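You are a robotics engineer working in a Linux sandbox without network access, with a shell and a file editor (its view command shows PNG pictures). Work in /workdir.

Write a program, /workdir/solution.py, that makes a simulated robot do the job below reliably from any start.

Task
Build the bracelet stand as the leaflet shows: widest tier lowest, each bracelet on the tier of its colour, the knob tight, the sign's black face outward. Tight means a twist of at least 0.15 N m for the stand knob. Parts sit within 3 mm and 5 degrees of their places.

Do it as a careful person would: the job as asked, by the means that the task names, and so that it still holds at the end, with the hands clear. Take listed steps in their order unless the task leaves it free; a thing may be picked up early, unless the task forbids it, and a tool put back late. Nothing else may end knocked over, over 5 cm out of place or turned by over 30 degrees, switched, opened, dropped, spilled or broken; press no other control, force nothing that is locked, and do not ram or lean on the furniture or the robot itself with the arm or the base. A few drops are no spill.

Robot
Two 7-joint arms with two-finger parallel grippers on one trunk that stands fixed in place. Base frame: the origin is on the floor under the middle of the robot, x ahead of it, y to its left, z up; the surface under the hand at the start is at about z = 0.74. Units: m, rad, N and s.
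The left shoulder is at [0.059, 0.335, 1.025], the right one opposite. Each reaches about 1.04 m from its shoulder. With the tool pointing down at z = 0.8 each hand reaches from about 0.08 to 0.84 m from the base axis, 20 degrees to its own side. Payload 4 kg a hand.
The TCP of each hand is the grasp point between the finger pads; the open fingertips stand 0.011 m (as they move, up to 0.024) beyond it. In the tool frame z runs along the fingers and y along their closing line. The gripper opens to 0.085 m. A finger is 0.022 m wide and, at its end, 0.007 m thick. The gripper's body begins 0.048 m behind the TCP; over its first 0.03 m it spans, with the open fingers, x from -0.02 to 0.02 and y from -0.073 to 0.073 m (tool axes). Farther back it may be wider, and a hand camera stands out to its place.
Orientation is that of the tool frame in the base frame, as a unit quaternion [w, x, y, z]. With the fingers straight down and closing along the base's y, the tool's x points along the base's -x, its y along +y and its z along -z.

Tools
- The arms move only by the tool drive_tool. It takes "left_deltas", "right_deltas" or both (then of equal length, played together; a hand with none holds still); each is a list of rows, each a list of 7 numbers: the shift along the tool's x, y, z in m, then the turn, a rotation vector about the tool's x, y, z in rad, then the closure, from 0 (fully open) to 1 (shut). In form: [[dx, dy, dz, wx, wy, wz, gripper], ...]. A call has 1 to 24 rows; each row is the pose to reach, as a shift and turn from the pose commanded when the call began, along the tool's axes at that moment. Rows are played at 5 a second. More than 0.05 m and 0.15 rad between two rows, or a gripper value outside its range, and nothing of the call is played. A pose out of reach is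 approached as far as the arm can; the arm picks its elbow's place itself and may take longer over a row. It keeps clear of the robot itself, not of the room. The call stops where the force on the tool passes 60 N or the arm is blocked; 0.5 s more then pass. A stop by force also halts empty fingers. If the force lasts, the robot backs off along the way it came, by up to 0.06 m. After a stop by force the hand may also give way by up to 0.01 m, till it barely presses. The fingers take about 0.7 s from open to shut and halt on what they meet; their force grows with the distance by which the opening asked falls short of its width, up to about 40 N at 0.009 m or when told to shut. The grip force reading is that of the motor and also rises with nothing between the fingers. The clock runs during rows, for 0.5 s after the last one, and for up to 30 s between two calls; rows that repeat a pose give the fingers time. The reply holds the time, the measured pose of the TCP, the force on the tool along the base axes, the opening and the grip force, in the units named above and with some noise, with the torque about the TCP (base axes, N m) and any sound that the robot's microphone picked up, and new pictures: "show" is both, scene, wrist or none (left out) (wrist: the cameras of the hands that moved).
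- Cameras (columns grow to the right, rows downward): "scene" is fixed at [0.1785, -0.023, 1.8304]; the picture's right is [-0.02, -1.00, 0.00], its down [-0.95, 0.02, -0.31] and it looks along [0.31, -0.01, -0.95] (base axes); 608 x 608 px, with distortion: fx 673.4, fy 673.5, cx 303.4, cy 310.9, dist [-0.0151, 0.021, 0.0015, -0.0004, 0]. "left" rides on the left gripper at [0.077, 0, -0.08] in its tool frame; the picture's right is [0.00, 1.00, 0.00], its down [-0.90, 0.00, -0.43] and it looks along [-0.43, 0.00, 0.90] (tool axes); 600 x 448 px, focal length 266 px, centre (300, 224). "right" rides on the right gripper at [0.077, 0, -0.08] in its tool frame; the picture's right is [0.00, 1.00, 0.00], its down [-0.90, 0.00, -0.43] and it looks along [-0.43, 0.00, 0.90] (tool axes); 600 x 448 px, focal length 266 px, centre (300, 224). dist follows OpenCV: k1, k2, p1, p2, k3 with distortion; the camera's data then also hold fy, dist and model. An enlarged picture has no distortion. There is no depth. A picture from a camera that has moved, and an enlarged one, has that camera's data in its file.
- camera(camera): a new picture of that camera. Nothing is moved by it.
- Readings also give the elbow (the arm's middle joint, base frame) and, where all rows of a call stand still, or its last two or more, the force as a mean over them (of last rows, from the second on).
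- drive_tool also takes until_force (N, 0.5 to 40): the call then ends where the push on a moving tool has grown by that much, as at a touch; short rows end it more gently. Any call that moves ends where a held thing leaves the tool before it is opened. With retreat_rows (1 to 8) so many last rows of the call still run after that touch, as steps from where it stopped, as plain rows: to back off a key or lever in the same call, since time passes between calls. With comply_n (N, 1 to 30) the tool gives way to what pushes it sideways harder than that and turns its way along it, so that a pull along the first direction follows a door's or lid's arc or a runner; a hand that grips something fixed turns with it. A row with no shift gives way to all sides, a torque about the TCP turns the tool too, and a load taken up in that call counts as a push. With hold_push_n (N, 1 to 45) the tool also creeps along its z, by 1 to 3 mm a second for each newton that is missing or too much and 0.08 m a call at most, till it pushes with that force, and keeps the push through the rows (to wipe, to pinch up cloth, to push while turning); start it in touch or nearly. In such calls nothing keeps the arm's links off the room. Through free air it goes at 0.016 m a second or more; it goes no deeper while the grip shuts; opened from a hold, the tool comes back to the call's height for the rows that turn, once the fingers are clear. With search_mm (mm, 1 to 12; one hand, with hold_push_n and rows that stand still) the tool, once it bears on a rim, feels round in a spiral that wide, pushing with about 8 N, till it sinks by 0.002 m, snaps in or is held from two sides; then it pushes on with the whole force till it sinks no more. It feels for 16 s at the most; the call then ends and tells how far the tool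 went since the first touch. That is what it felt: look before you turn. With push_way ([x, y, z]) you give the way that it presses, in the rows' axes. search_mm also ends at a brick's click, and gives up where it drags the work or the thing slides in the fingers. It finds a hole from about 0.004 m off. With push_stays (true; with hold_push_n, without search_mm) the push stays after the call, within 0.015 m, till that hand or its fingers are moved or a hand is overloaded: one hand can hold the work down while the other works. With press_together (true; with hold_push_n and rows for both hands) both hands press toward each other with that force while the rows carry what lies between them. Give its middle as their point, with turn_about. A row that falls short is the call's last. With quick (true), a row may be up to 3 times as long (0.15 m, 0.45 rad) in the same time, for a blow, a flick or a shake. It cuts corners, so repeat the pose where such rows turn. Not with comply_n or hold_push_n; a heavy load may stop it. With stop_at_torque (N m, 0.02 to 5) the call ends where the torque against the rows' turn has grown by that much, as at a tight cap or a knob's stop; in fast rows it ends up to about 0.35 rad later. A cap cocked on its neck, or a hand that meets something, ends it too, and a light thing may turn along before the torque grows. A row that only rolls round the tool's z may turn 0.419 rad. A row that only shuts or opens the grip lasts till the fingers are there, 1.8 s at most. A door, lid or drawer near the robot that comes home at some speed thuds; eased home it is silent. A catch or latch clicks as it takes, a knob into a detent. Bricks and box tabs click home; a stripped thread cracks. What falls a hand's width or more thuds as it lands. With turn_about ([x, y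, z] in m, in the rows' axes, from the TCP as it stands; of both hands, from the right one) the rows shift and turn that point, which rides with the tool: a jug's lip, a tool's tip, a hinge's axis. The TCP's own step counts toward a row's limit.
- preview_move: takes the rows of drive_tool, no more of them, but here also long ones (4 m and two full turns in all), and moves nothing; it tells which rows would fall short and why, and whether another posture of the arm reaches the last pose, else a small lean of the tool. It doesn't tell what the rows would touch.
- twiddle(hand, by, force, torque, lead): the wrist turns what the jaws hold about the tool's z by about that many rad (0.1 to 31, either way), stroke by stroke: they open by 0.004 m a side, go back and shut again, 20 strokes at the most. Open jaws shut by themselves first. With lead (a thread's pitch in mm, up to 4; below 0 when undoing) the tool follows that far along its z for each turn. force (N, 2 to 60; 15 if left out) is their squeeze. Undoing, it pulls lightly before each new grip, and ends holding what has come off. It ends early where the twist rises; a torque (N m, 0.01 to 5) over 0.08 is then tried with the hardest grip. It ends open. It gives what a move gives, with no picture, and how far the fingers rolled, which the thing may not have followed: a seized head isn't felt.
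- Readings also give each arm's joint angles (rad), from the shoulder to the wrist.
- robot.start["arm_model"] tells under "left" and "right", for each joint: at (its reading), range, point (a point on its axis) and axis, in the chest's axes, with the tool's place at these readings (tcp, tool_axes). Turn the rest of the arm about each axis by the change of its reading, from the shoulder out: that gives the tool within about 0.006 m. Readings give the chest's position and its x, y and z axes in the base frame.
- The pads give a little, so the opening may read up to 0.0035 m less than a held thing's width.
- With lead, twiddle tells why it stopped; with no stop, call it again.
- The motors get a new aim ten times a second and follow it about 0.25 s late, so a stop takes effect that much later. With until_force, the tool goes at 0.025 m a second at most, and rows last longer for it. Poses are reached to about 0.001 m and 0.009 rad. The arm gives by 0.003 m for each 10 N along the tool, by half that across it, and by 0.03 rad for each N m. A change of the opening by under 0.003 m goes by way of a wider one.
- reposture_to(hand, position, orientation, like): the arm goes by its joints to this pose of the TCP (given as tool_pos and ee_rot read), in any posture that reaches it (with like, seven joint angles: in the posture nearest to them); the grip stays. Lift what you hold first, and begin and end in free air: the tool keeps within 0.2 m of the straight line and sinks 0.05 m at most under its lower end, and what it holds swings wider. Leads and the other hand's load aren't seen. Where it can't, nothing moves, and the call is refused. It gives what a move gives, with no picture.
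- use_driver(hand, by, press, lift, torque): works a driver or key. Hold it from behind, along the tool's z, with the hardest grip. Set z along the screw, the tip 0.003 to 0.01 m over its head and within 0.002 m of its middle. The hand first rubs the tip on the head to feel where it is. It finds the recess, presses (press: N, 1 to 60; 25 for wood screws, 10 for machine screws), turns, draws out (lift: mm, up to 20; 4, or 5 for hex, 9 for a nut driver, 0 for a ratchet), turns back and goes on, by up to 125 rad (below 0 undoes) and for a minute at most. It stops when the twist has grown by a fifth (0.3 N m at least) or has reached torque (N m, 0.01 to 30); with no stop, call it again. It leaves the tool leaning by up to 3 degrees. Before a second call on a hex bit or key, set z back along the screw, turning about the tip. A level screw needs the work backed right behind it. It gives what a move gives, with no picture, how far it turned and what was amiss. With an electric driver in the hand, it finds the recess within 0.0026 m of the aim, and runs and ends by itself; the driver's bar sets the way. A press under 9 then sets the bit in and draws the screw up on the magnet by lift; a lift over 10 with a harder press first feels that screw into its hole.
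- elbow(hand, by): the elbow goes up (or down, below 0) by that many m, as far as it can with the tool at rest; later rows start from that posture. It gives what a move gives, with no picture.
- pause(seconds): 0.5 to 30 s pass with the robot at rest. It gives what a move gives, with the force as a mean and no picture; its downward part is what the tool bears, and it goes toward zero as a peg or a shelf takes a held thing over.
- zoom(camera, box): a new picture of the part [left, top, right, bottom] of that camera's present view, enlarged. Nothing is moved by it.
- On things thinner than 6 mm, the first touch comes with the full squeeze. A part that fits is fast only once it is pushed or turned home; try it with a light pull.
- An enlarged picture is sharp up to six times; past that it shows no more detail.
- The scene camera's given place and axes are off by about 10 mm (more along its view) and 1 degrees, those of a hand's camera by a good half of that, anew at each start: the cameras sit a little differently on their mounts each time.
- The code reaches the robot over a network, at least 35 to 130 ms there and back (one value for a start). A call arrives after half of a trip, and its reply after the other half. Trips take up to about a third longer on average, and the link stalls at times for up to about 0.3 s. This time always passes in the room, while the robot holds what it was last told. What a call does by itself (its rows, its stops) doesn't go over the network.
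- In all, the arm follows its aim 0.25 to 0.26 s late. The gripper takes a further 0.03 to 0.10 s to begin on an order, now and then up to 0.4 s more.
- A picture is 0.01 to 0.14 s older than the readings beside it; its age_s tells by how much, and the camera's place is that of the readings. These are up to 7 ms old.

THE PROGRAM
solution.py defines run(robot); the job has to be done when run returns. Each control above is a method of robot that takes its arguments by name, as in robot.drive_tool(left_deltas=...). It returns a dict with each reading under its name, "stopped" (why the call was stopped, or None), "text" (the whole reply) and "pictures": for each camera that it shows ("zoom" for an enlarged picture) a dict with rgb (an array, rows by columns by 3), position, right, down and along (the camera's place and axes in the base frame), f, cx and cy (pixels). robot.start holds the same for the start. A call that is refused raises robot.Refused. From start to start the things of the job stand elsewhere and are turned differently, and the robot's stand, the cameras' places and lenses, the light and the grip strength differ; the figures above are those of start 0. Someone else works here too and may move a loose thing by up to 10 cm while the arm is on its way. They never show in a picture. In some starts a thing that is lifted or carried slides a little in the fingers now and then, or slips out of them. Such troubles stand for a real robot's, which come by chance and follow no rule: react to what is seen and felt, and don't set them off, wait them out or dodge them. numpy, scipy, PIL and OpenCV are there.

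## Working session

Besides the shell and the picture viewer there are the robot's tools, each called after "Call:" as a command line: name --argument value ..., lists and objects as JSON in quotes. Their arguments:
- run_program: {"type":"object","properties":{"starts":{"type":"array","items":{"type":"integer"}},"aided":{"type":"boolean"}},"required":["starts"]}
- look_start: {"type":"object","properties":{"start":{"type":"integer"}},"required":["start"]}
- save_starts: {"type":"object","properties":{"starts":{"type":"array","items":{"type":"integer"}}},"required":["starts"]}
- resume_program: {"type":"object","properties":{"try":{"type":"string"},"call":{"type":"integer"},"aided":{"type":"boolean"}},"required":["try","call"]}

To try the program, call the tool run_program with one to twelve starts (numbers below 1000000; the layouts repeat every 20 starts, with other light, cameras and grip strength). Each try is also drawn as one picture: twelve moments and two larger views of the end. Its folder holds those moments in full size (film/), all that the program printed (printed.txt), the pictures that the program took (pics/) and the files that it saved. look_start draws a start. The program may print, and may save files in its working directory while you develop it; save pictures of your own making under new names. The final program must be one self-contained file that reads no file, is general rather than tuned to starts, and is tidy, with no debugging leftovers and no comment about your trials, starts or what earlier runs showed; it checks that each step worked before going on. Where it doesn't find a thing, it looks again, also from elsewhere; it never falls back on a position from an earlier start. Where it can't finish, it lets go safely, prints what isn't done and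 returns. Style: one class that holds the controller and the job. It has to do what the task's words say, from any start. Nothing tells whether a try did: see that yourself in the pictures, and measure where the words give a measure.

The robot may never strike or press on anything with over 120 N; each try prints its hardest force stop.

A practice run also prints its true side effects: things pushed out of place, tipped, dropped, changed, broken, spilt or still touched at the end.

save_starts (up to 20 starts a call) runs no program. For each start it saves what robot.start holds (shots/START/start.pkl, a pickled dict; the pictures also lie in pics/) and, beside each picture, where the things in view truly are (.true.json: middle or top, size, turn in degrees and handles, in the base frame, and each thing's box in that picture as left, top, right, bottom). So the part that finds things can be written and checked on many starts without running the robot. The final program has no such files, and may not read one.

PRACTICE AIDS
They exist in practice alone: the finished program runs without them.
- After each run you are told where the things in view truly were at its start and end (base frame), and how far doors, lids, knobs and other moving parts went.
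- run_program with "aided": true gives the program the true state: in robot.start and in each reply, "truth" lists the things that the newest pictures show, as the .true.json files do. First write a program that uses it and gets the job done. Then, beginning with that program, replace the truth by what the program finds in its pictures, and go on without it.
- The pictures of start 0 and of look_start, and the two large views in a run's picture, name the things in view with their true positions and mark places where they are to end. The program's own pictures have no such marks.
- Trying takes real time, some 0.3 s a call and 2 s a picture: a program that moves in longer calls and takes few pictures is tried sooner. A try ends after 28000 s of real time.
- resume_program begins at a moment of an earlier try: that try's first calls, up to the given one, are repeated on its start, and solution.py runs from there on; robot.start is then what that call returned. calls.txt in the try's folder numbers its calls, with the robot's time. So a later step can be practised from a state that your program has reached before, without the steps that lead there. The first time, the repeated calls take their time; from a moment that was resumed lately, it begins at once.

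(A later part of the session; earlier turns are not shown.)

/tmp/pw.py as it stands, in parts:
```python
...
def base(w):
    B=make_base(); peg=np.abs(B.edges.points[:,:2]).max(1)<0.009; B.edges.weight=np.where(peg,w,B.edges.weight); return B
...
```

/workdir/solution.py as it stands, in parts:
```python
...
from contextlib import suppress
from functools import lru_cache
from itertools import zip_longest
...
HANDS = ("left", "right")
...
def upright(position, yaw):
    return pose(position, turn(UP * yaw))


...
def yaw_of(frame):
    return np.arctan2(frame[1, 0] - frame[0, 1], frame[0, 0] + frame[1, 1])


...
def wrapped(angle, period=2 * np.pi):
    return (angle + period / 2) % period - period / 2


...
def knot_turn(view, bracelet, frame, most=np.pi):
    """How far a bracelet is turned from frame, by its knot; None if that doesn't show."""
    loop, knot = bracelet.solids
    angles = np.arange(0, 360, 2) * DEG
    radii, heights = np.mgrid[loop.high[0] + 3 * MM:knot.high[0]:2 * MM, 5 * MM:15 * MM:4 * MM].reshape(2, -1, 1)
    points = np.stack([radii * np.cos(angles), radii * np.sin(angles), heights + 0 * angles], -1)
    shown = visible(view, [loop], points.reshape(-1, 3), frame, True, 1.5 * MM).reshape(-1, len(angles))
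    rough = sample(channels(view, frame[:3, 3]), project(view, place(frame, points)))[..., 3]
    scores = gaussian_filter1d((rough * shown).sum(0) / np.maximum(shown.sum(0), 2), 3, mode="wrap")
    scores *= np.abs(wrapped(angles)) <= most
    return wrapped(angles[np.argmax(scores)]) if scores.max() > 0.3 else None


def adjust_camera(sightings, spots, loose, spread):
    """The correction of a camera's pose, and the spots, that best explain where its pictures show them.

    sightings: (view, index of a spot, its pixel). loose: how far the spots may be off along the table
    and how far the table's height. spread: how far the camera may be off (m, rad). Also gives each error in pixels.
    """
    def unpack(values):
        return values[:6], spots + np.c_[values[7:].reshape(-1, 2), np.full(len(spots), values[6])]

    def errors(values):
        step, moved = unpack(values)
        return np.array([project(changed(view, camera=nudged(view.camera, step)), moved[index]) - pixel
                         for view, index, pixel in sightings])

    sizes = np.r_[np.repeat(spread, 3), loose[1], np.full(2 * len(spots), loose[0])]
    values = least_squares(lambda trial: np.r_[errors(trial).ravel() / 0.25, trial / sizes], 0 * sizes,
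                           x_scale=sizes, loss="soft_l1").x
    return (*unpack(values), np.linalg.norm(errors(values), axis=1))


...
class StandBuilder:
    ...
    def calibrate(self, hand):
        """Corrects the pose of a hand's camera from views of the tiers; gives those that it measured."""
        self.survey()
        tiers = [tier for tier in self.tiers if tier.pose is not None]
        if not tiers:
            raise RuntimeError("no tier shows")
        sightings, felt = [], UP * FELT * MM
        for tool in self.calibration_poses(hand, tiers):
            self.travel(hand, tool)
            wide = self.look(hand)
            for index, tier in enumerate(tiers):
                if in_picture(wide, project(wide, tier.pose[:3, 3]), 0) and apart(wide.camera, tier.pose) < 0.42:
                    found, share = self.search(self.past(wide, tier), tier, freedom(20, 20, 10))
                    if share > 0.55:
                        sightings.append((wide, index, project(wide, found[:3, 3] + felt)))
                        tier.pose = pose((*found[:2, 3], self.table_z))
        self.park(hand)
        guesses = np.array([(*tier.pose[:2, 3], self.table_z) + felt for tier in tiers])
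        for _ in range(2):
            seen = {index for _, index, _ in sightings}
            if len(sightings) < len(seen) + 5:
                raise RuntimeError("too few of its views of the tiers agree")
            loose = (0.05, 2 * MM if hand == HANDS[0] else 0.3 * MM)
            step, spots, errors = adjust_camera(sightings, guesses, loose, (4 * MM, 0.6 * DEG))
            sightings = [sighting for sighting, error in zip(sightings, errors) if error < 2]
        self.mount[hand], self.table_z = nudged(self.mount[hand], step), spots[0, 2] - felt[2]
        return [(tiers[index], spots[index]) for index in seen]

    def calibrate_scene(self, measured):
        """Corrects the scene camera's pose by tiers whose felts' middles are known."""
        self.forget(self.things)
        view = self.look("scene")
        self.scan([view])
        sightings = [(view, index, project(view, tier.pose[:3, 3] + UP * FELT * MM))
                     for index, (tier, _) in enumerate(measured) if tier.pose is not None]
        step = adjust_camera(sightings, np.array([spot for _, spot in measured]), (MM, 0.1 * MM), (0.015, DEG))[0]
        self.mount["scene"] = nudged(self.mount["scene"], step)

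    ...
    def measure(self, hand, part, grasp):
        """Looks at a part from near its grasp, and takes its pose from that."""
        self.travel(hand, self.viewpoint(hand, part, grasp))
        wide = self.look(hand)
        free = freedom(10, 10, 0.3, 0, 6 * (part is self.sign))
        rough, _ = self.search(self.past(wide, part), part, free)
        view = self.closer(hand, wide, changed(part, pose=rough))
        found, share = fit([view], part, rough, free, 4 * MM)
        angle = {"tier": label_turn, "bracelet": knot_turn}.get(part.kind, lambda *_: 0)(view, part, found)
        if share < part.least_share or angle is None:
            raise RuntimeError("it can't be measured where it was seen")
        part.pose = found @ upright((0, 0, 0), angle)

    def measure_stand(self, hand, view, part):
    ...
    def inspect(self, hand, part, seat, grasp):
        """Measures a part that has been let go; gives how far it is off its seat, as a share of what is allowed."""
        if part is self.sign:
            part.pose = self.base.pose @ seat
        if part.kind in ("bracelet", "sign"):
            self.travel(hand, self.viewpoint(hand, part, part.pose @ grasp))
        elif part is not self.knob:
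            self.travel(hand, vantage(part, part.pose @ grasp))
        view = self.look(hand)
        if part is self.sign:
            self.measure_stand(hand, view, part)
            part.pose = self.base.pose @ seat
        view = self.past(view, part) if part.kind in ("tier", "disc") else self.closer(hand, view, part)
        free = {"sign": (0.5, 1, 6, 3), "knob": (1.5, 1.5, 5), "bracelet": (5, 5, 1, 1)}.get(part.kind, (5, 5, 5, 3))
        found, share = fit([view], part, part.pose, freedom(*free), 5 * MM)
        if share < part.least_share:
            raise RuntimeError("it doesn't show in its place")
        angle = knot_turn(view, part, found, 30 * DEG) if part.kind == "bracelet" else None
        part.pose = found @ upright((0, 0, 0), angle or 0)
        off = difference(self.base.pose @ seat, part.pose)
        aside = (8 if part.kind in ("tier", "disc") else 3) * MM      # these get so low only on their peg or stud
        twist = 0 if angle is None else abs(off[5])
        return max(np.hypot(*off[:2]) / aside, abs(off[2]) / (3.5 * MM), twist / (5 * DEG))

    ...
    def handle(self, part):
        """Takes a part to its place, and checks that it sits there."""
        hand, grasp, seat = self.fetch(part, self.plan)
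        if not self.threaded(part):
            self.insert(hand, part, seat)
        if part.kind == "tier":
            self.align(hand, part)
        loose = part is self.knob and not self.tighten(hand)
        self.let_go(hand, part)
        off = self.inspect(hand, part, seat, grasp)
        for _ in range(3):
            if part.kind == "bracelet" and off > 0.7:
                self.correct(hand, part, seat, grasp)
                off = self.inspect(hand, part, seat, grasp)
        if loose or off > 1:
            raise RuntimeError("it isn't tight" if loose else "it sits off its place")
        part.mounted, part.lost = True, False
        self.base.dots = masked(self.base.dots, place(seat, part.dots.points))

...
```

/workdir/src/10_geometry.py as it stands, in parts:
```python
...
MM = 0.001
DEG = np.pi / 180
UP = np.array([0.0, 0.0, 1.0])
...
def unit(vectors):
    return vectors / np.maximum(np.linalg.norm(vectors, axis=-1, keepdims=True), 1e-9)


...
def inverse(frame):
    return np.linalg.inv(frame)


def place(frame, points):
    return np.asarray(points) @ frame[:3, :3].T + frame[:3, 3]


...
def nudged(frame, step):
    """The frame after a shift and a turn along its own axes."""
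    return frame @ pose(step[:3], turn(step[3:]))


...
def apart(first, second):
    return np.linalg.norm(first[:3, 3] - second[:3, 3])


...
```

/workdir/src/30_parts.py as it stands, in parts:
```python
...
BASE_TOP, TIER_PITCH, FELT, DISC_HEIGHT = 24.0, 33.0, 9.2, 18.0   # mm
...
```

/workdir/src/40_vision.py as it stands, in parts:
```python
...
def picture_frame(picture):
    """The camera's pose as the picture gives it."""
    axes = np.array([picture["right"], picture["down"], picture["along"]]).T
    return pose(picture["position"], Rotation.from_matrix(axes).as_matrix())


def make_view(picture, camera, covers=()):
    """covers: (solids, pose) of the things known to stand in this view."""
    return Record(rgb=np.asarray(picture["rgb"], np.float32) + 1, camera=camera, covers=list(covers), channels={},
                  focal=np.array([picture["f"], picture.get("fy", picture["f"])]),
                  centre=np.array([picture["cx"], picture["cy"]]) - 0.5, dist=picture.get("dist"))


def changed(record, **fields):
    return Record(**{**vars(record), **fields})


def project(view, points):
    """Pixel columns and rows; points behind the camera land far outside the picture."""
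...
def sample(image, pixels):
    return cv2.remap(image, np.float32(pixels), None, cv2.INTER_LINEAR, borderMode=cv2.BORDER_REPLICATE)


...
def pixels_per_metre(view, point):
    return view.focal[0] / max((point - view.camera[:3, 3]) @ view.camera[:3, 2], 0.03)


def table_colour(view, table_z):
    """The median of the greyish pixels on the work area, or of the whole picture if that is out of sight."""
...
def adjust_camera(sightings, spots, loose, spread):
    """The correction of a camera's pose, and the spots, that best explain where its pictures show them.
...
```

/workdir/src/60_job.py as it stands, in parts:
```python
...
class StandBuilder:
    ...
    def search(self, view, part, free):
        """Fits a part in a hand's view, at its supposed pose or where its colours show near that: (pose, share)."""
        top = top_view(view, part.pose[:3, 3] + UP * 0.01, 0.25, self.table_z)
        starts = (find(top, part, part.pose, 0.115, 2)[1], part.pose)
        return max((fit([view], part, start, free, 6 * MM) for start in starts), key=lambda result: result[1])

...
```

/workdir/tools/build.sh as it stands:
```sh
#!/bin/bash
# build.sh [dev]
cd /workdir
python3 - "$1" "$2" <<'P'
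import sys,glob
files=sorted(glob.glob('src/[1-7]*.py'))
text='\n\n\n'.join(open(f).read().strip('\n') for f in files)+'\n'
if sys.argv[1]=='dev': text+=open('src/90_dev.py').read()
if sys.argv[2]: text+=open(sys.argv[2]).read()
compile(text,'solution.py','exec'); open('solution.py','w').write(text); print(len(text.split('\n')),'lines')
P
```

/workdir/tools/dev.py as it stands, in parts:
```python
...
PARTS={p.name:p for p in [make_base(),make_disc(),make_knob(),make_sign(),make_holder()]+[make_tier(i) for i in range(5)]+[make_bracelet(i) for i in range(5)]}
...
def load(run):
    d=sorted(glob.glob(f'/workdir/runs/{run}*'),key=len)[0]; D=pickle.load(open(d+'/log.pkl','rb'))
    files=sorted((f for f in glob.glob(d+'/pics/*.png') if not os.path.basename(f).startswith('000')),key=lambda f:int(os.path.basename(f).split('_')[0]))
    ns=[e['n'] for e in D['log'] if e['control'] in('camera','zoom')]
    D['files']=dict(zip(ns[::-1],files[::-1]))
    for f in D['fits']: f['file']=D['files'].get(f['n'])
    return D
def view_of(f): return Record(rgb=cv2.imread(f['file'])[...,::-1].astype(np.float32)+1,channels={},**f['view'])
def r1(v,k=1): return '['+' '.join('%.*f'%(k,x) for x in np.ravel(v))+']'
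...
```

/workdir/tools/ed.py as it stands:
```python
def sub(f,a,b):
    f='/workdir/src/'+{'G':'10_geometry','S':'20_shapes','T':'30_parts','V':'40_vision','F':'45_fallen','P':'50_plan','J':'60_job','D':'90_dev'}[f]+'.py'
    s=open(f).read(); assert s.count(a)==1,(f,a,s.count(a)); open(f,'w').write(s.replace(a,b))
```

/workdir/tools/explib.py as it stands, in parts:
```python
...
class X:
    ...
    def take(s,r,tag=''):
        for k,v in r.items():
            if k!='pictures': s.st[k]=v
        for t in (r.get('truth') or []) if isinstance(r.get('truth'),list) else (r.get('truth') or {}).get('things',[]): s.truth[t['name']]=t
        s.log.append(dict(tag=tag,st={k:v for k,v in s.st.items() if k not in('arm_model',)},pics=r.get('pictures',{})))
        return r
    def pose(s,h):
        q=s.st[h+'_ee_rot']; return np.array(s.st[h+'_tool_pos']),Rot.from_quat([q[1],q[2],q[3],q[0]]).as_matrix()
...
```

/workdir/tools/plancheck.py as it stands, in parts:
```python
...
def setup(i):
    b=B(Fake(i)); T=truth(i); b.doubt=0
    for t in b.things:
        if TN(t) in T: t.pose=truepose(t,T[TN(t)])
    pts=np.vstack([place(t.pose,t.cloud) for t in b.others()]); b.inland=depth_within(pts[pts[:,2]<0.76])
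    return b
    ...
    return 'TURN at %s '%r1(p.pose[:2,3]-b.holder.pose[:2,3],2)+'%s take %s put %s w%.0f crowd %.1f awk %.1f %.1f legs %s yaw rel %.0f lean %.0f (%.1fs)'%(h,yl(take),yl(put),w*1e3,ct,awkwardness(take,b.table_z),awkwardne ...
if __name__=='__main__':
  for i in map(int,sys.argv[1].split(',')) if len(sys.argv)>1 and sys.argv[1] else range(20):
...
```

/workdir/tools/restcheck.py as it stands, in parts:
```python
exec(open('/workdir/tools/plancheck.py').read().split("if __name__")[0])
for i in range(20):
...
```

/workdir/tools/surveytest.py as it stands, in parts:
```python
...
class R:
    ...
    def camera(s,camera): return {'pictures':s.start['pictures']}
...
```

View /workdir/pics/faces.png

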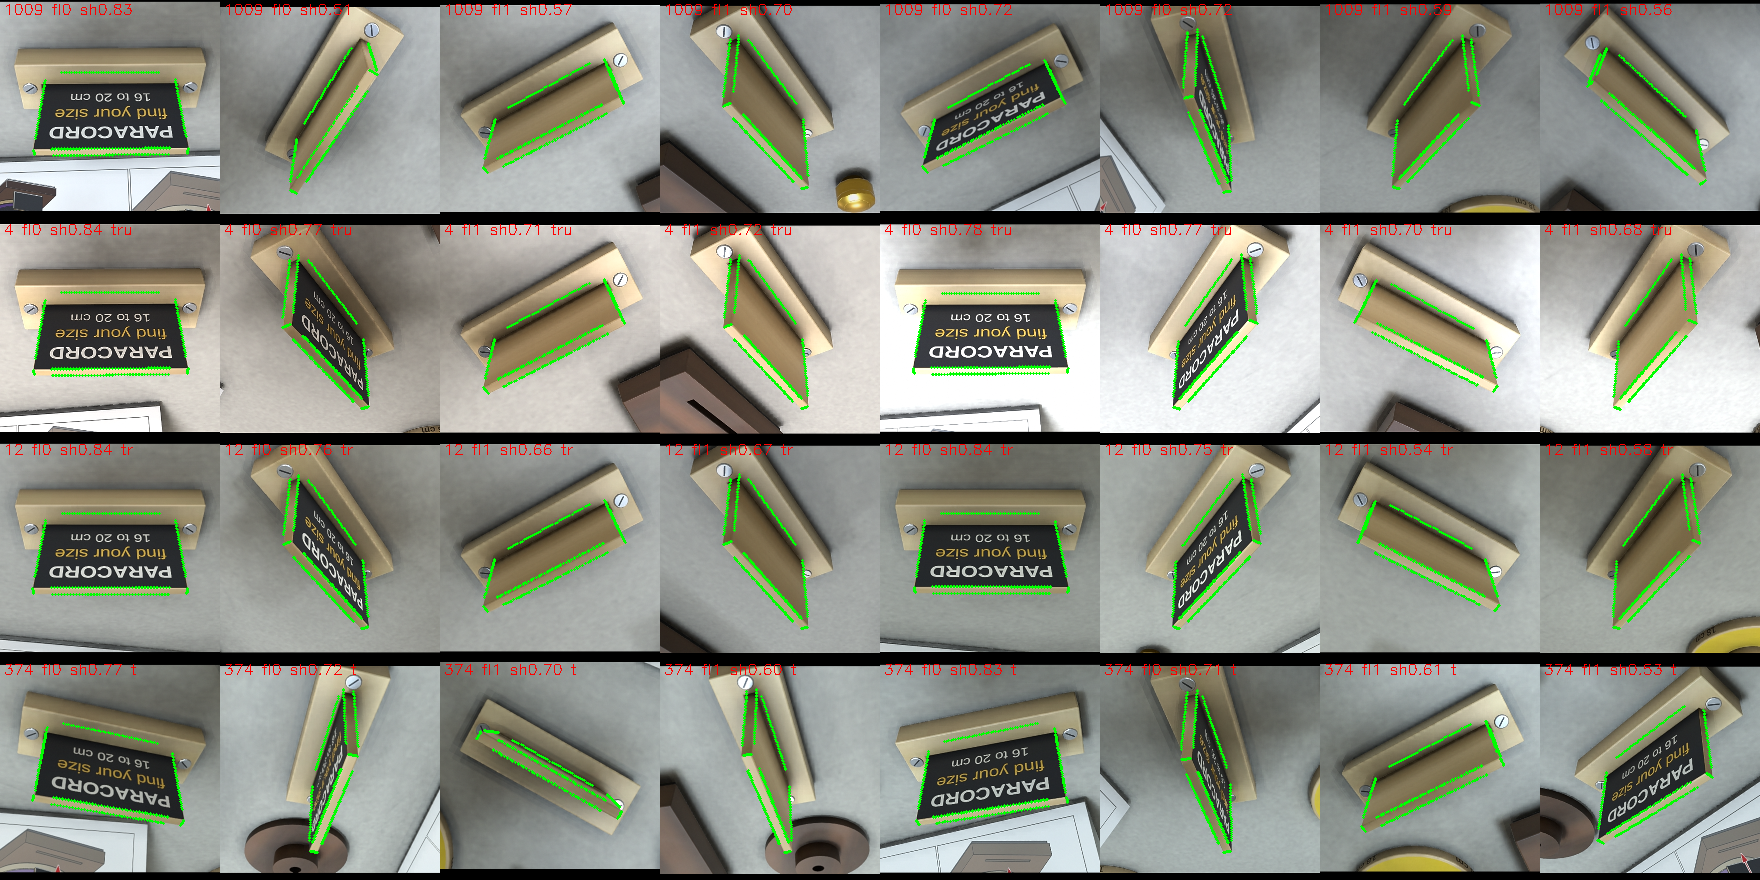

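```bash
cd /workdir && cat > /tmp/f.py <<'E'
exec(open('/workdir/tools/dev.py').read())
R={'wood':[],'black':[]}
for s in (1009,4,12,374,1001):
    D=load(f'032_start{s}')
    for f in D['fits']:
        if f['part']=='sign' and f['share']>0.3:
            v=view_of(f); sg=PARTS['sign']; F=f['found']
            eye=place(inverse(F),v.camera[:3,3]); side=np.sign(eye[0]); teye=place(inverse(f['truth']),v.camera[:3,3])
            if apart(F,f['truth'])>0.003: continue
            pts=np.mgrid[0:1,-28:29:2,16:41:2].reshape(3,-1).T*MM+(side*2.6*MM,0,0)
            c=sample(v.rgb,project(v,place(F,pts))[None])[0]; m=np.percentile(c,25,axis=0); t=table_colour(v,0.74)
            row=(m[0]/t[0],m[0]/m[2],(m/t)[0]/(m/t)[2],(m/t)[0]-(m/t)[2],abs(unit(eye-UP*0.03)[0]),'zoom' in f['file'])
            R['wood' if teye[0]>0 else 'black'].append(row)
            if s==1001: print(f['n'],r1(row,2),r1(t,0))
for k,v in R.items():
    v=np.array(v)
    for z in (0,1): w=v[v[:,5]==z]; print(k,'zoom' if z else 'wide',len(w),'min',r1(w.min(0),2),'max',r1(w.max(0),2))
E
python3 /tmp/f.py; python3 - <<'E'
import re,glob,numpy as np
R={}
for f in glob.glob('/workdir/runs/0[123][0-9]_start*/dev.txt'):
    if int(f.split('/')[3][:3])<19: continue
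    for l in open(f):
        m=re.search(r'inspect == (\w+) bracelet \w+ \S+ seen \[(.*?)\] \[(.*?)\] TRUE off seat \[(.*?)\] yaw (\S+)',l)
        if m: R.setdefault(m[1],[]).append([*map(float,m[2].split()),*map(float,m[3].split()),*map(float,m[4].split()),float(m[5])])
for k,v in R.items():
    v=np.array(v); v=v[np.abs(v[:,9])<15]; d=v[:,5]-v[:,9]
    print(k,len(v),'true yaw %.1f+-%.1f seen %.1f+-%.1f seen-true %.1f+-%.1f'%(v[:,9].mean(),v[:,9].std(),v[:,5].mean(),v[:,5].std(),d.mean(),d.std()),'true xy',v[:,6:8].mean(0).round(1),v[:,6:8].std(0).round(1),'seen-true',(v[:,:2]-v[:,6:8]).mean(0).round(1),(v[:,:2]-v[:,6:8]).std(0).round(1))
E
```

```text
487 [0.21 1.14 1.17 0.03 0.43 0.00] [197 203 202]
487 [0.21 1.14 1.17 0.03 0.43 0.00] [197 203 202]
488 [0.22 1.02 1.02 0.01 0.43 1.00] [175 178 175]
492 [0.50 1.33 1.37 0.14 0.02 0.00] [243 250 251]
524 [0.20 0.95 0.94 -0.01 0.70 1.00] [132 133 130]
wood wide 19 min [0.47 1.33 1.37 0.14 0.02 0.00] max [0.62 1.85 1.76 0.24 0.41 0.00]
wood zoom 16 min [0.54 1.48 1.46 0.17 0.08 1.00] max [0.77 1.83 1.77 0.31 0.41 1.00]
black wide 33 min [0.18 0.96 0.96 -0.01 0.17 0.00] max [0.34 1.22 1.17 0.04 0.74 0.00]
black zoom 18 min [0.20 0.91 0.89 -0.03 0.18 1.00] max [0.33 1.12 1.10 0.03 0.74 1.00]
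purple 22 true yaw -1.6+-1.3 seen -0.5+-1.4 seen-true 1.1+-0.6 true xy [-0.4 -0.5] [1.5 0.6] seen-true [0.4 0.4] [0.8 0.7]
teal 27 true yaw -0.7+-1.8 seen 0.1+-2.2 seen-true 0.8+-1.1 true xy [-0.4  0. ] [0.9 1.1] seen-true [0.7 0.2] [0.8 0.9]
yellow 21 true yaw 0.8+-1.4 seen 0.3+-1.4 seen-true -0.5+-1.0 true xy [ 0.1 -0.5] [1.4 0.8] seen-true [-0.2  0.9] [0.6 0.7]
pink 22 true yaw -0.8+-1.7 seen -0.0+-2.2 seen-true 0.7+-1.2 true xy [ 0.2 -0. ] [1.2 1. ] seen-true [-0.1  0.4] [0.7 0.9]
white 23 true yaw -0.7+-1.5 seen 0.1+-1.9 seen-true 0.8+-1.5 true xy [0.3 0.4] [1.  0.6] seen-true [0.1 0. ] [0.7 0.7]
```

```bash
cd /workdir && python3 - <<'E'
import re,glob,numpy as np
n=0; mx=[]
for f in sorted(glob.glob('/workdir/runs/0[123][0-9]_start*/dev.txt')):
    if int(f.split('/')[3][:3])<19: continue
    last=None
    for l in open(f):
        m=re.search(r'(\d+) .*adjust (.*) px \[(.*?)\]',l)
        if m and l!=last:
            e=np.array(m[3].split(),float); last=l
            if len(e)>5:
                n+=1; mx.append((len(e),e.max()))
                if e.max()>1.0 or len(e)<10: print(f.split('/')[3],m[1],m[2],e.round(1))
print(n,np.percentile(mx,[0,10,50,90],axis=0))
E
head -130 runs/031_start1001/calls.txt | awk '{printf "%s %s %s; ", $1,$2,substr($4,1,3)}'
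```

```text
019_start102 56 [-8.61 -2.16 5.36] [-0.09 0.12 0.64] z 0.7487 [0.  0.1 0.1 0.1 0.1 0. ]
019_start104 57 [3.20 8.28 41.23] [-0.06 0.59 -0.52] z 0.7493 [0.  0.  0.1 0.  0.  0. ]
019_start106 54 [5.41 -3.65 -7.21] [-0.25 0.02 -0.37] z 0.7491 [0.1 0.1 1.  0.3 0.  0.  0.1 0.1]
019_start106 56 [3.12 -2.02 -5.84] [0.86 -0.45 0.74] z 0.7490 [0.1 0.  0.1 0.1 0.1 0.1]
019_start115 55 [4.77 -1.10 1.40] [-0.28 0.44 -0.25] z 0.7489 [0.3 0.2 0.4 0.1 0.2 0.1 0.2 0.4]
019_start119 55 [-0.23 -5.22 -2.45] [0.15 -0.15 -0.21] z 0.7493 [0.1 0.1 0.1 0.2 0.  0.2 0.4]
020_start200 29 [-1.71 -3.55 -2.98] [0.05 0.32 0.04] z 0.7489 [65.3  0.5  0.1  0.7  0.4  0.4  0.2  0.1  0.5  0.1  0.2]
020_start200 79 [-3.13 -2.58 7.65] [-0.28 -0.20 -0.01] z 0.7488 [0.1 0.1 0.1 0.1 0.3 0.1 0.2 0.5 0.1]
020_start201 57 [-0.38 -1.46 -17.48] [0.70 -1.01 -0.07] z 0.7488 [0.  0.1 0.1 0.  0.  0. ]
020_start202 54 [-0.86 1.32 12.68] [-0.02 -0.08 0.50] z 0.7491 [0.1 0.1 0.2 0.1 0.2 0.1 0.1 0.2 0.1]
020_start202 56 [1.37 3.19 7.91] [0.26 0.69 0.94] z 0.7491 [0.  0.  0.1 0.  0.  0.1]
020_start203 30 [-2.78 1.83 6.67] [-0.23 0.20 0.93] z 0.7488 [0.4 0.4 0.2 1.1 0.2 0.2 0.1 0.2 0.7 0.2 0.4 0.6 0.1 0.6 0.7 0.3]
020_start205 54 [3.24 -1.26 7.88] [-0.03 0.36 -0.37] z 0.7493 [0.3 0.2 0.2 0.1 0.1 0.  0.1 0.3]
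020_start205 56 [10.43 7.34 -5.81] [0.59 1.24 0.67] z 0.7494 [0.  0.1 0.  0.  0.1 0.1 0.1]
020_start207 55 [2.66 0.36 -0.05] [0.02 -0.11 0.15] z 0.7492 [0.2 0.1 0.3 0.2 0.  0.3 0.2]
020_start209 55 [-3.68 0.96 10.38] [-0.10 0.13 -0.09] z 0.7493 [0.2 0.1 0.2 0.7 0.3 0.1 0.1]
020_start210 55 [-0.07 -2.27 7.30] [-0.25 0.25 0.01] z 0.7491 [0.1 0.1 0.4 0.1 0.  0.2 0.4 0.1]
020_start211 55 [2.55 -1.59 8.93] [-0.19 -0.16 0.09] z 0.7491 [0.1 0.  0.1 0.1 0.3 0.1 0.1 0.6 0. ]
020_start213 55 [3.33 1.99 -9.27] [-0.38 -0.18 -0.60] z 0.7486 [0.5 0.2 0.1 0.1 0.1 0.1 0.2 0.2 0.1]
020_start213 57 [6.46 0.24 -4.60] [-1.05 0.48 -0.08] z 0.7494 [0.1 0.  0.1 0.1 0.  0.1]
021_start221 30 [-0.13 -0.20 8.95] [-0.21 0.10 0.10] z 0.7494 [68.   1.6  0.2  0.3  0.   0.1  0.1  0.4  0.8  0.4  0.3]
021_start221 108 [-0.67 -7.36 -20.70] [-0.41 0.15 0.08] z 0.7491 [0.  0.  0.1 0.1 0.1 0.1]
021_start222 57 [6.21 1.25 6.82] [0.22 -0.22 -0.01] z 0.7490 [0.  0.1 0.  0.1 0.1 0.1]
021_start223 57 [0.97 1.13 12.95] [1.18 -0.84 0.05] z 0.7485 [0.1 0.  0.1 0.  0.1 0. ]
021_start225 56 [-1.04 1.57 -0.68] [0.22 -0.28 -0.36] z 0.7487 [0. 0. 0. 0. 0. 0.]
021_start227 107 [-3.61 -3.84 -7.95] [0.16 -0.09 -0.39] z 0.7493 [0.4 0.2 0.1 0.1 0.2 0.1 0.3]
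021_start227 109 [8.05 3.89 -8.36] [-0.34 0.91 0.57] z 0.7494 [0.  0.1 0.  0.1 0.  0.1]
021_start228 30 [2.77 -1.86 10.96] [-0.23 -0.25 0.32] z 0.7492 [0.1 0.1 0.2 0.2 1.  0.  0.3 0.2 0.2 0.2 0.2]
021_start228 55 [-7.65 -0.20 -1.25] [0.22 0.16 0.36] z 0.7493 [63.2  0.2  0.1  0.5  0.3  0.1  0.2  0.2  0.3  0.3  0.2]
021_start230 55 [-7.31 -3.44 2.76] [0.07 -0.24 -0.30] z 0.7489 [0.5 0.1 0.1 0.2 0.2 0.2 0.1]
021_start231 55 [7.09 -2.35 -1.66] [-0.15 0.42 0.55] z 0.7490 [0.2 0.2 0.1 0.1 0.3 0.1 0.3 0.2 0.2]
021_start233 57 [2.76 3.62 8.56] [-0.26 0.69 -0.27] z 0.7496 [0.  0.1 0.  0.  0.1 0.  0. ]
029_start204 30 [1.81 -6.88 1.25] [0.38 -0.27 -0.32] z 0.7487 [0.4 0.1 0.2 0.1 0.7 0.2 0.3 0.2 1.2 0.2 0.2 0.2]
029_start204 57 [2.23 -8.57 -4.91] [0.41 -0.30 0.91] z 0.7487 [0.  0.1 0.1 0.  0.1 0.1]
029_start206 59 [-0.80 -5.52 -14.31] [0.54 -0.18 0.73] z 0.7491 [0.  0.  0.1 0.1 0.  0.  0.1]
029_start311 71 [3.58 -2.85 10.97] [0.26 -0.27 -0.05] z 0.7491 [0.2 0.2 0.3 0.3 0.6 0.3 0.1 0.4 0.1]
029_start318 71 [-0.61 3.15 10.74] [0.20 -0.78 -0.45] z 0.7491 [0.2 0.1 0.2 1.1 0.1 0.1 0.4 0.1 0.1 0.1]
029_start327 38 [1.03 -3.20 -4.64] [-0.32 -0.09 -0.13] z 0.7494 [ 0.3 92.4  0.1  0.   0.   0.3  0.2  0.3  0.8  0.2  0.4  0.2  0.1]
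029_start327 74 [1.90 5.53 -5.87] [-0.22 -0.17 -0.27] z 0.7491 [0.  0.  0.5 0.2 0.  0.1 0.2 0.2]
030_start200 54 [-3.54 -2.92 7.49] [-0.39 -0.13 0.02] z 0.7490 [0.2 0.1 0.1 0.  0.4 0.1 0.1 0.3 0.1]
030_start201 30 [-1.97 0.18 -13.43] [-0.12 0.07 0.14] z 0.7494 [1.2 0.1 0.2 0.2 0.1 0.4 0.  0.4 0.2 0.  0.5 0.2 0. ]
030_start201 57 [-0.01 -3.97 -17.26] [0.57 -1.04 -0.06] z 0.7494 [0.  0.  0.1 0.1 0.  0. ]
030_start202 54 [-1.61 1.82 13.14] [0.12 0.08 0.55] z 0.7490 [0.2 0.2 0.4 0.  0.2 0.2 0.3 0.7 0.2]
030_start202 56 [2.46 2.55 8.84] [0.23 0.63 0.97] z 0.7491 [0.  0.  0.1 0.  0.  0.1]
030_start203 30 [-2.13 2.28 6.43] [-0.17 0.05 0.89] z 0.7497 [0.6 0.2 0.2 0.1 0.4 0.2 0.  0.5 0.3 0.4 0.6 0.3 1.  0.6 0.3]
030_start203 57 [-0.12 -3.78 -23.98] [0.12 -0.90 -0.29] z 0.7497 [0.1 0.1 0.1 0.1 0.1 0. ]
030_start205 56 [14.04 7.25 -6.34] [0.57 1.05 0.70] z 0.7490 [0.  0.1 0.  0.1 0.  0.1]
030_start207 58 [3.08 0.06 -0.40] [-0.07 -0.15 0.17] z 0.7491 [0.5 0.5 0.2 0.1 0.2 0.  0.6 0.2 0.2]
030_start207 60 [-8.00 -4.08 -7.65] [-0.26 0.46 -0.21] z 0.7491 [0.1 0.  0.  0.1 0.  0.1]
030_start318 71 [-1.50 2.22 10.91] [-0.01 -0.56 -0.50] z 0.7491 [0.4 0.4 0.2 0.7 0.7 1.  0.7 0.3 0.2 0.2]
032_start1009 38 [6.83 -3.28 3.67] [0.39 -0.79 -0.18] z 0.7472 [ 0.1  7.   0.1  0.2  0.4  0.2  6.5  1.8  4.7 61.9  0.5 61.6]
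140 [[ 6.     0.05 ]
 [ 6.     0.1  ]
 [11.     0.485]
 [14.     0.921]]
1 1.3 dri; 2 12.1 rep; 3 13.1 dri; 4 18.2 rep; 5 19.3 pau; 6 19.4 cam; 7 30.7 dri; 8 31.8 dri; 9 32.9 pau; 10 33.0 cam; 11 37.3 dri; 12 38.4 pau; 13 38.5 cam; 14 43.8 dri; 15 44.8 pau; 16 44.9 cam; 17 49.3 dri; 18 50.3 pau; 19 50.4 cam; 20 54.8 dri; 21 55.9 pau; 22 55.9 cam; 23 60.7 dri; 24 61.8 pau; 25 61.9 cam; 26 66.1 dri; 27 67.2 pau; 28 67.3 cam; 29 70.3 dri; 30 81.1 rep; 31 82.7 pau; 32 82.8 cam; 33 89.7 dri; 34 90.7 pau; 35 90.8 cam; 36 95.1 dri; 37 96.2 pau; 38 96.2 cam; 39 101.2 dri; 40 102.3 pau; 41 102.4 cam; 42 107.3 dri; 43 108.4 pau; 44 108.5 cam; 45 113.6 dri; 46 114.7 pau; 47 114.8 cam; 48 119.9 dri; 49 121.0 pau; 50 121.0 cam; 51 125.8 dri; 52 126.9 pau; 53 126.9 cam; 54 129.8 dri; 55 138.4 rep; 56 140.2 pau; 57 140.3 cam; 58 149.9 pau; 59 150.0 cam; 60 163.6 dri; 61 164.7 pau; 62 164.8 cam; 63 165.6 zoo; 64 169.1 dri; 65 170.2 pau; 66 170.2 cam; 67 172.1 dri; 68 173.9 dri; 69 175.2 dri; 70 177.2 dri; 71 181.0 dri; 72 182.1 pau; 73 182.2 cam; 74 184.4 dri; 75 189.0 dri; 76 190.6 dri; 77 192.3 dri; 78 193.3 dri; 79 194.3 dri; 80 196.6 dri; 81 203.6 rep; 82 204.7 pau; 83 204.7 cam; 84 212.4 dri; 85 213.5 pau; 86 213.5 cam; 87 214.6 zoo; 88 218.2 dri; 89 219.2 pau; 90 219.3 cam; 91 221.4 dri; 92 222.4 dri; 93 224.2 dri; 94 225.3 dri; 95 227.3 dri; 96 230.4 dri; 97 231.5 pau; 98 231.5 cam; 99 235.6 dri; 100 237.2 dri; 101 238.1 dri; 102 239.5 dri; 103 241.7 dri; 104 245.7 dri; 105 247.9 dri; 106 264.6 dri; 107 265.7 dri; 108 266.5 dri; 109 268.5 dri; 110 271.3 dri; 111 272.4 pau; 112 272.4 cam; 113 277.0 dri; 114 278.4 dri; 115 279.4 dri; 116 280.3 dri; 117 281.3 dri; 118 282.3 dri; 119 283.2 dri; 120 284.6 dri; 121 286.7 dri; 122 291.5 dri; 123 293.7 dri; 124 310.5 dri; 125 311.7 dri;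 126 312.4 dri; 127 314.4 dri; 128 316.9 dri; 129 318.0 pau; 130 318.0 cam; 
```

View /workdir/runs/031_start1001/film.png

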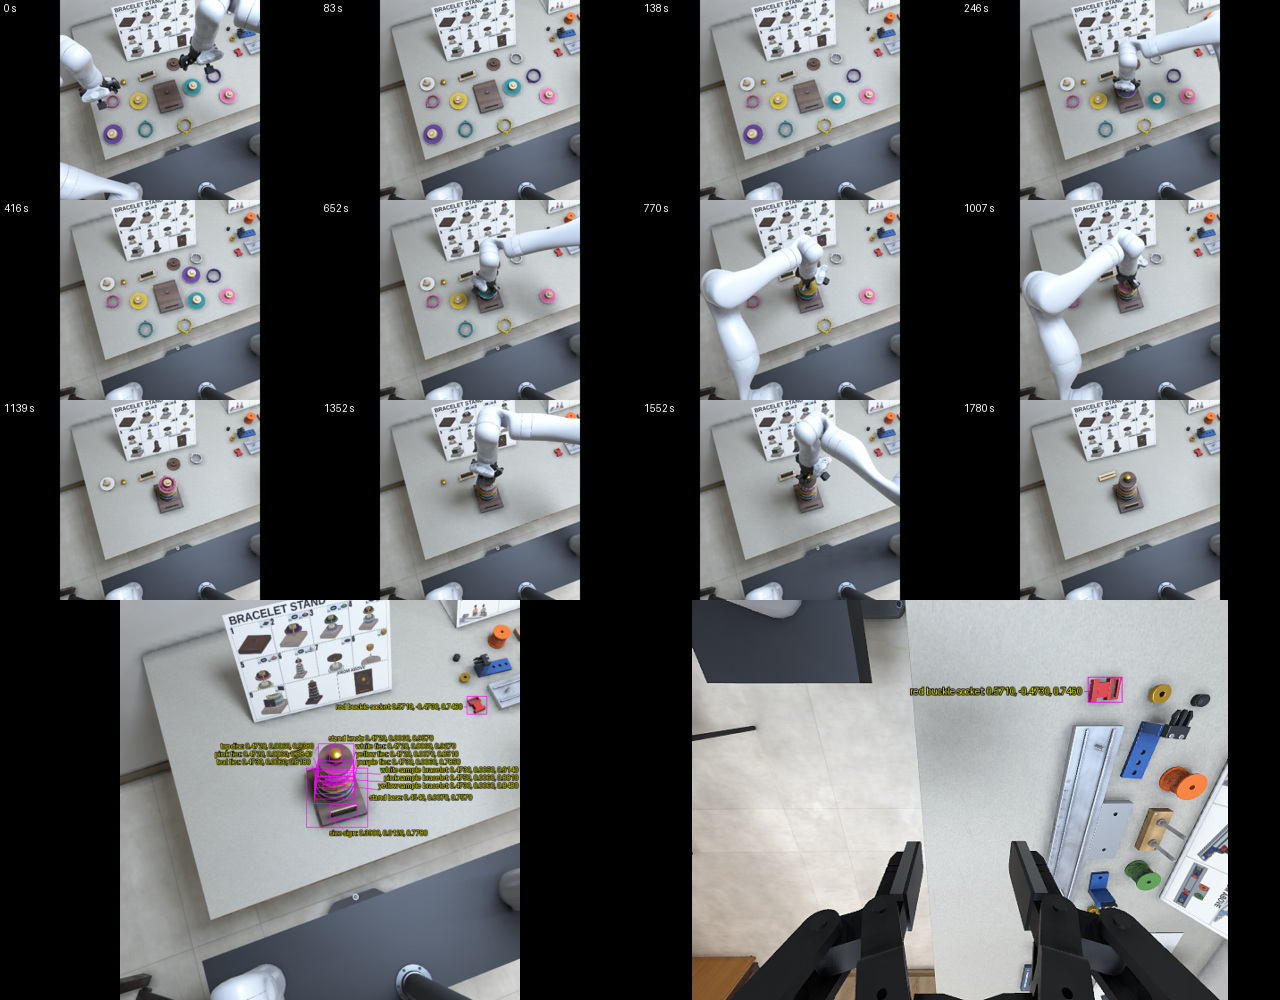

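```bash
cd /workdir && cat > /tmp/c.py <<'E'
exec(open('/workdir/tools/plancheck.py').read().split("if __name__")[0])
rng=np.random.default_rng(0); R=[]
for i in range(20):
    b=setup(i); p=b.robot.start['pictures']['scene']; true=make_view(p,picture_frame(p))
    T=[t.pose[:3,3]+UP*FELT*MM for t in b.tiers if t.pose is not None]
    if b.base.pose is None or len(T)<4: continue
    for k in range(4):
        idx=list(rng.permutation(len(T))[:rng.integers(4,len(T)+1)]); idx+=list(rng.choice(idx,rng.integers(0,2)))
        spots=np.array([T[j] for j in idx]); now=spots+rng.normal(0,0.0007,spots.shape)*(1,1,0)
        a=rng.uniform(0,6.3); spots=spots.copy(); spots[0]+=np.array([np.cos(a),np.sin(a),0])*rng.uniform(0.03,0.09)
        view=changed(true,camera=nudged(true.camera,np.r_[rng.normal(0,1,3)*(0.007,0.007,0.014),rng.normal(0,0.65*DEG,3)]))
        S=[(view,j,project(true,x)) for j,x in enumerate(now)]
        def e(step):
            v=changed(view,camera=nudged(view.camera,step)); P=np.array([b.base.pose[:3,3],*T])
            return np.linalg.norm(project(v,P)-project(true,P),axis=1)/pixels_per_metre(true,P[0])*1e3
        e0=e(adjust_camera(S,spots,(MM,0.1*MM),(0.015,DEG))[0]); n=0
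        while True:
            step,moved,_=adjust_camera(S,spots,(MM,0.1*MM),(0.015,DEG)); off=np.linalg.norm(moved-spots,axis=1)
            if off.max()<4*MM: break
            S=[s for s in S if s[1]!=np.argmax(off)]; n+=1
        e1=e(step)
        S=[(view,j,project(true,x)) for j,x in enumerate(now)]
        for loose in (15*MM,MM):
            step,moved,_=adjust_camera(S,spots,(loose,0.1*MM),(0.015,DEG)); off=np.linalg.norm(moved-spots,axis=1)
            S=[s for s in S if off[s[1]]<0.016]
        e2=e(step)
        R.append((e0[0],e1[0],e2[0],e0.max(),e1.max(),e2.max()))
print(np.percentile(R,[50,75,90,97,100],axis=0).round(1))
E
python3 /tmp/c.py
```

```text
[[ 1.3  0.5  0.5  2.7  1.2  1.2]
 [ 3.6  0.7  0.7  9.5  1.7  1.6]
 [ 9.6  1.1  0.9 39.   2.2  2. ]
 [17.2 29.8  1.1 62.2 67.8  2.3]
 [24.3 34.7  1.8 68.8 78.1  4.1]]
```

```bash
cd /workdir && cat > /tmp/e.py <<'E'
exec(open('/workdir/tools/ed.py').read())
sub('V','''    angles = np.arange(0, 360, 2) * DEG
''','''    angles = np.arange(360) * DEG
''')
sub('V','np.maximum(shown.sum(0), 2), 3, mode="wrap")','np.maximum(shown.sum(0), 2), 6, mode="wrap")')
sub('V','''def adjust_camera(''','''def face_turn(view, sign, frame):
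    """How far the sign is turned from frame, by whether its black or its wooden face shows; None if neither does."""
    facing = unit(place(inverse(frame), view.camera[:3, 3]))[0]
    if abs(facing) < 0.1:
        return None
    y, z = np.mgrid[-28:29:2, 16:41:2]
    face = sample(view.rgb, project(view, place(frame, np.dstack([0 * y + np.sign(facing) * 2.6, y, z]) * MM)))
    red, _, blue = np.percentile(face, 25, (0, 1)) / table_colour(view, frame[2, 3])
    return np.pi * ((red - blue > 0.1) != (facing > 0))


def adjust_camera(''')
sub('J','''        angle = {"tier": label_turn, "bracelet": knot_turn}.get(part.kind, lambda *_: 0)(view, part, found)
        if share < part.least_share or angle is None:
            raise RuntimeError("it can't be measured where it was seen")
        part.pose = found @ upright((0, 0, 0), angle)
''','''        turn_of = {"tier": label_turn, "bracelet": knot_turn, "sign": face_turn}.get(part.kind)
        angle = turn_of(view, part, found) if turn_of else 0
        if share < part.least_share or angle is None:
            raise RuntimeError("it can't be measured where it was seen")
        part.pose = found @ upright((0, 0, 0), angle)
        if part is self.sign and angle:
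            raise RuntimeError("it faces the other way")
''')
sub('J','''        angle = knot_turn(view, part, found, 30 * DEG) if part.kind == "bracelet" else None
''','''        turn_of = {"bracelet": partial(knot_turn, most=30 * DEG), "sign": face_turn}.get(part.kind)
        angle = turn_of(view, part, found) if turn_of else None
''')
sub('G','from functools import lru_cache','from functools import lru_cache, partial')
sub('J','and off > 0.7:','and off > 0.6:')
sub('J','''        guesses = np.array([(*tier.pose[:2, 3], self.table_z) + felt for tier in tiers])
        for _ in range(2):
            seen = {index for _, index, _ in sightings}
            if len(sightings) < len(seen) + 5:
                raise RuntimeError("too few of its views of the tiers agree")
            loose = (0.05, 2 * MM if hand == HANDS[0] else 0.3 * MM)
            step, spots, errors = adjust_camera(sightings, guesses, loose, (4 * MM, 0.6 * DEG))
            sightings = [sighting for sighting, error in zip(sightings, errors) if error < 2]
''','''        seen = {index for _, index, _ in sightings}
        if len(sightings) < len(seen) + 5:
            raise RuntimeError("too few of its views show the tiers")
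        guesses = np.array([(*tier.pose[:2, 3], self.table_z) + felt for tier in tiers])
        loose = (0.05, 2 * MM if hand == HANDS[0] else 0.3 * MM)
        step, spots, errors = adjust_camera(sightings, guesses, loose, (4 * MM, 0.6 * DEG))
        if errors.max() > 2:
            raise RuntimeError("its views of the tiers disagree")
''')
sub('J','''        step = adjust_camera(sightings, np.array([spot for _, spot in measured]), (MM, 0.1 * MM), (0.015, DEG))[0]
''','''        spots = np.array([spot for _, spot in measured])
        for loose in (15 * MM, MM):           # the first pass shows up a tier that has been moved since it was measured
            step, fitted, _ = adjust_camera(sightings, spots, (loose, 0.1 * MM), (0.015, DEG))
            off = np.linalg.norm(fitted - spots, axis=1)
            sightings = [sighting for sighting in sightings if off[sighting[1]] <= max(16 * MM, np.median(off))]
''')
E
python3 /tmp/e.py; tools/build.sh; awk 'length>120' solution.py; cat > /tmp/f.py <<'E'
exec(open('/workdir/tools/dev.py').read())
ok=bad=none=0
for s in (1009,4,12,374,1001):
    D=load(f'032_start{s}')
    for f in D['fits']:
        if f['part']=='sign' and 'zoom' in f['file']:
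            a=face_turn(view_of(f),PARTS['sign'],f['found'])
            if a is None: none+=1
            elif abs(wrapped(yaw_of(f['found'])+a-yaw_of(f['truth'])))<0.2: ok+=1
            else: bad+=1
        if 'bracelet' in f['part'] and 'zoom' in f['file']:
            a=knot_turn(view_of(f),PARTS[f['part']],f['found'],np.pi if f['found'][2,3]<0.75 else 30*DEG)
            print(f['part'][:6],'%.1f'%np.degrees(wrapped(yaw_of(f['found'])+a-yaw_of(f['truth']))),end='; ')
print(ok,bad,none)
E
python3 /tmp/f.py
```

```text
1927 lines
purple 1.0; purple 1.6; teal b 1.0; teal b 1.5; yellow -0.0; yellow 0.7; pink b -0.0; pink b -0.6; pink b -0.5; white  1.0; white  3.5; white  3.6; 33 0 1
```

```bash
cd /workdir && ls && tools/build.sh && wc -l solution.py && python -c "import ast;ast.parse(open('solution.py').read())" && cp -r src src_033 && cp solution.py src_033/solution_final.txt && md5sum solution.py && ls runs | tail -8
```

```text
exp
pics
runs
shots
solution.py
src
src_018
src_019
src_020
src_021
src_029
src_030
src_031
src_before_peck
start0
tools
1927 lines
1926 solution.py
18c46e347a9e005375f89fb12f84304d  solution.py
031_start1007
031_start1008
031_start1009
032_start1001
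032_start1009
032_start12
032_start374
032_start4
```

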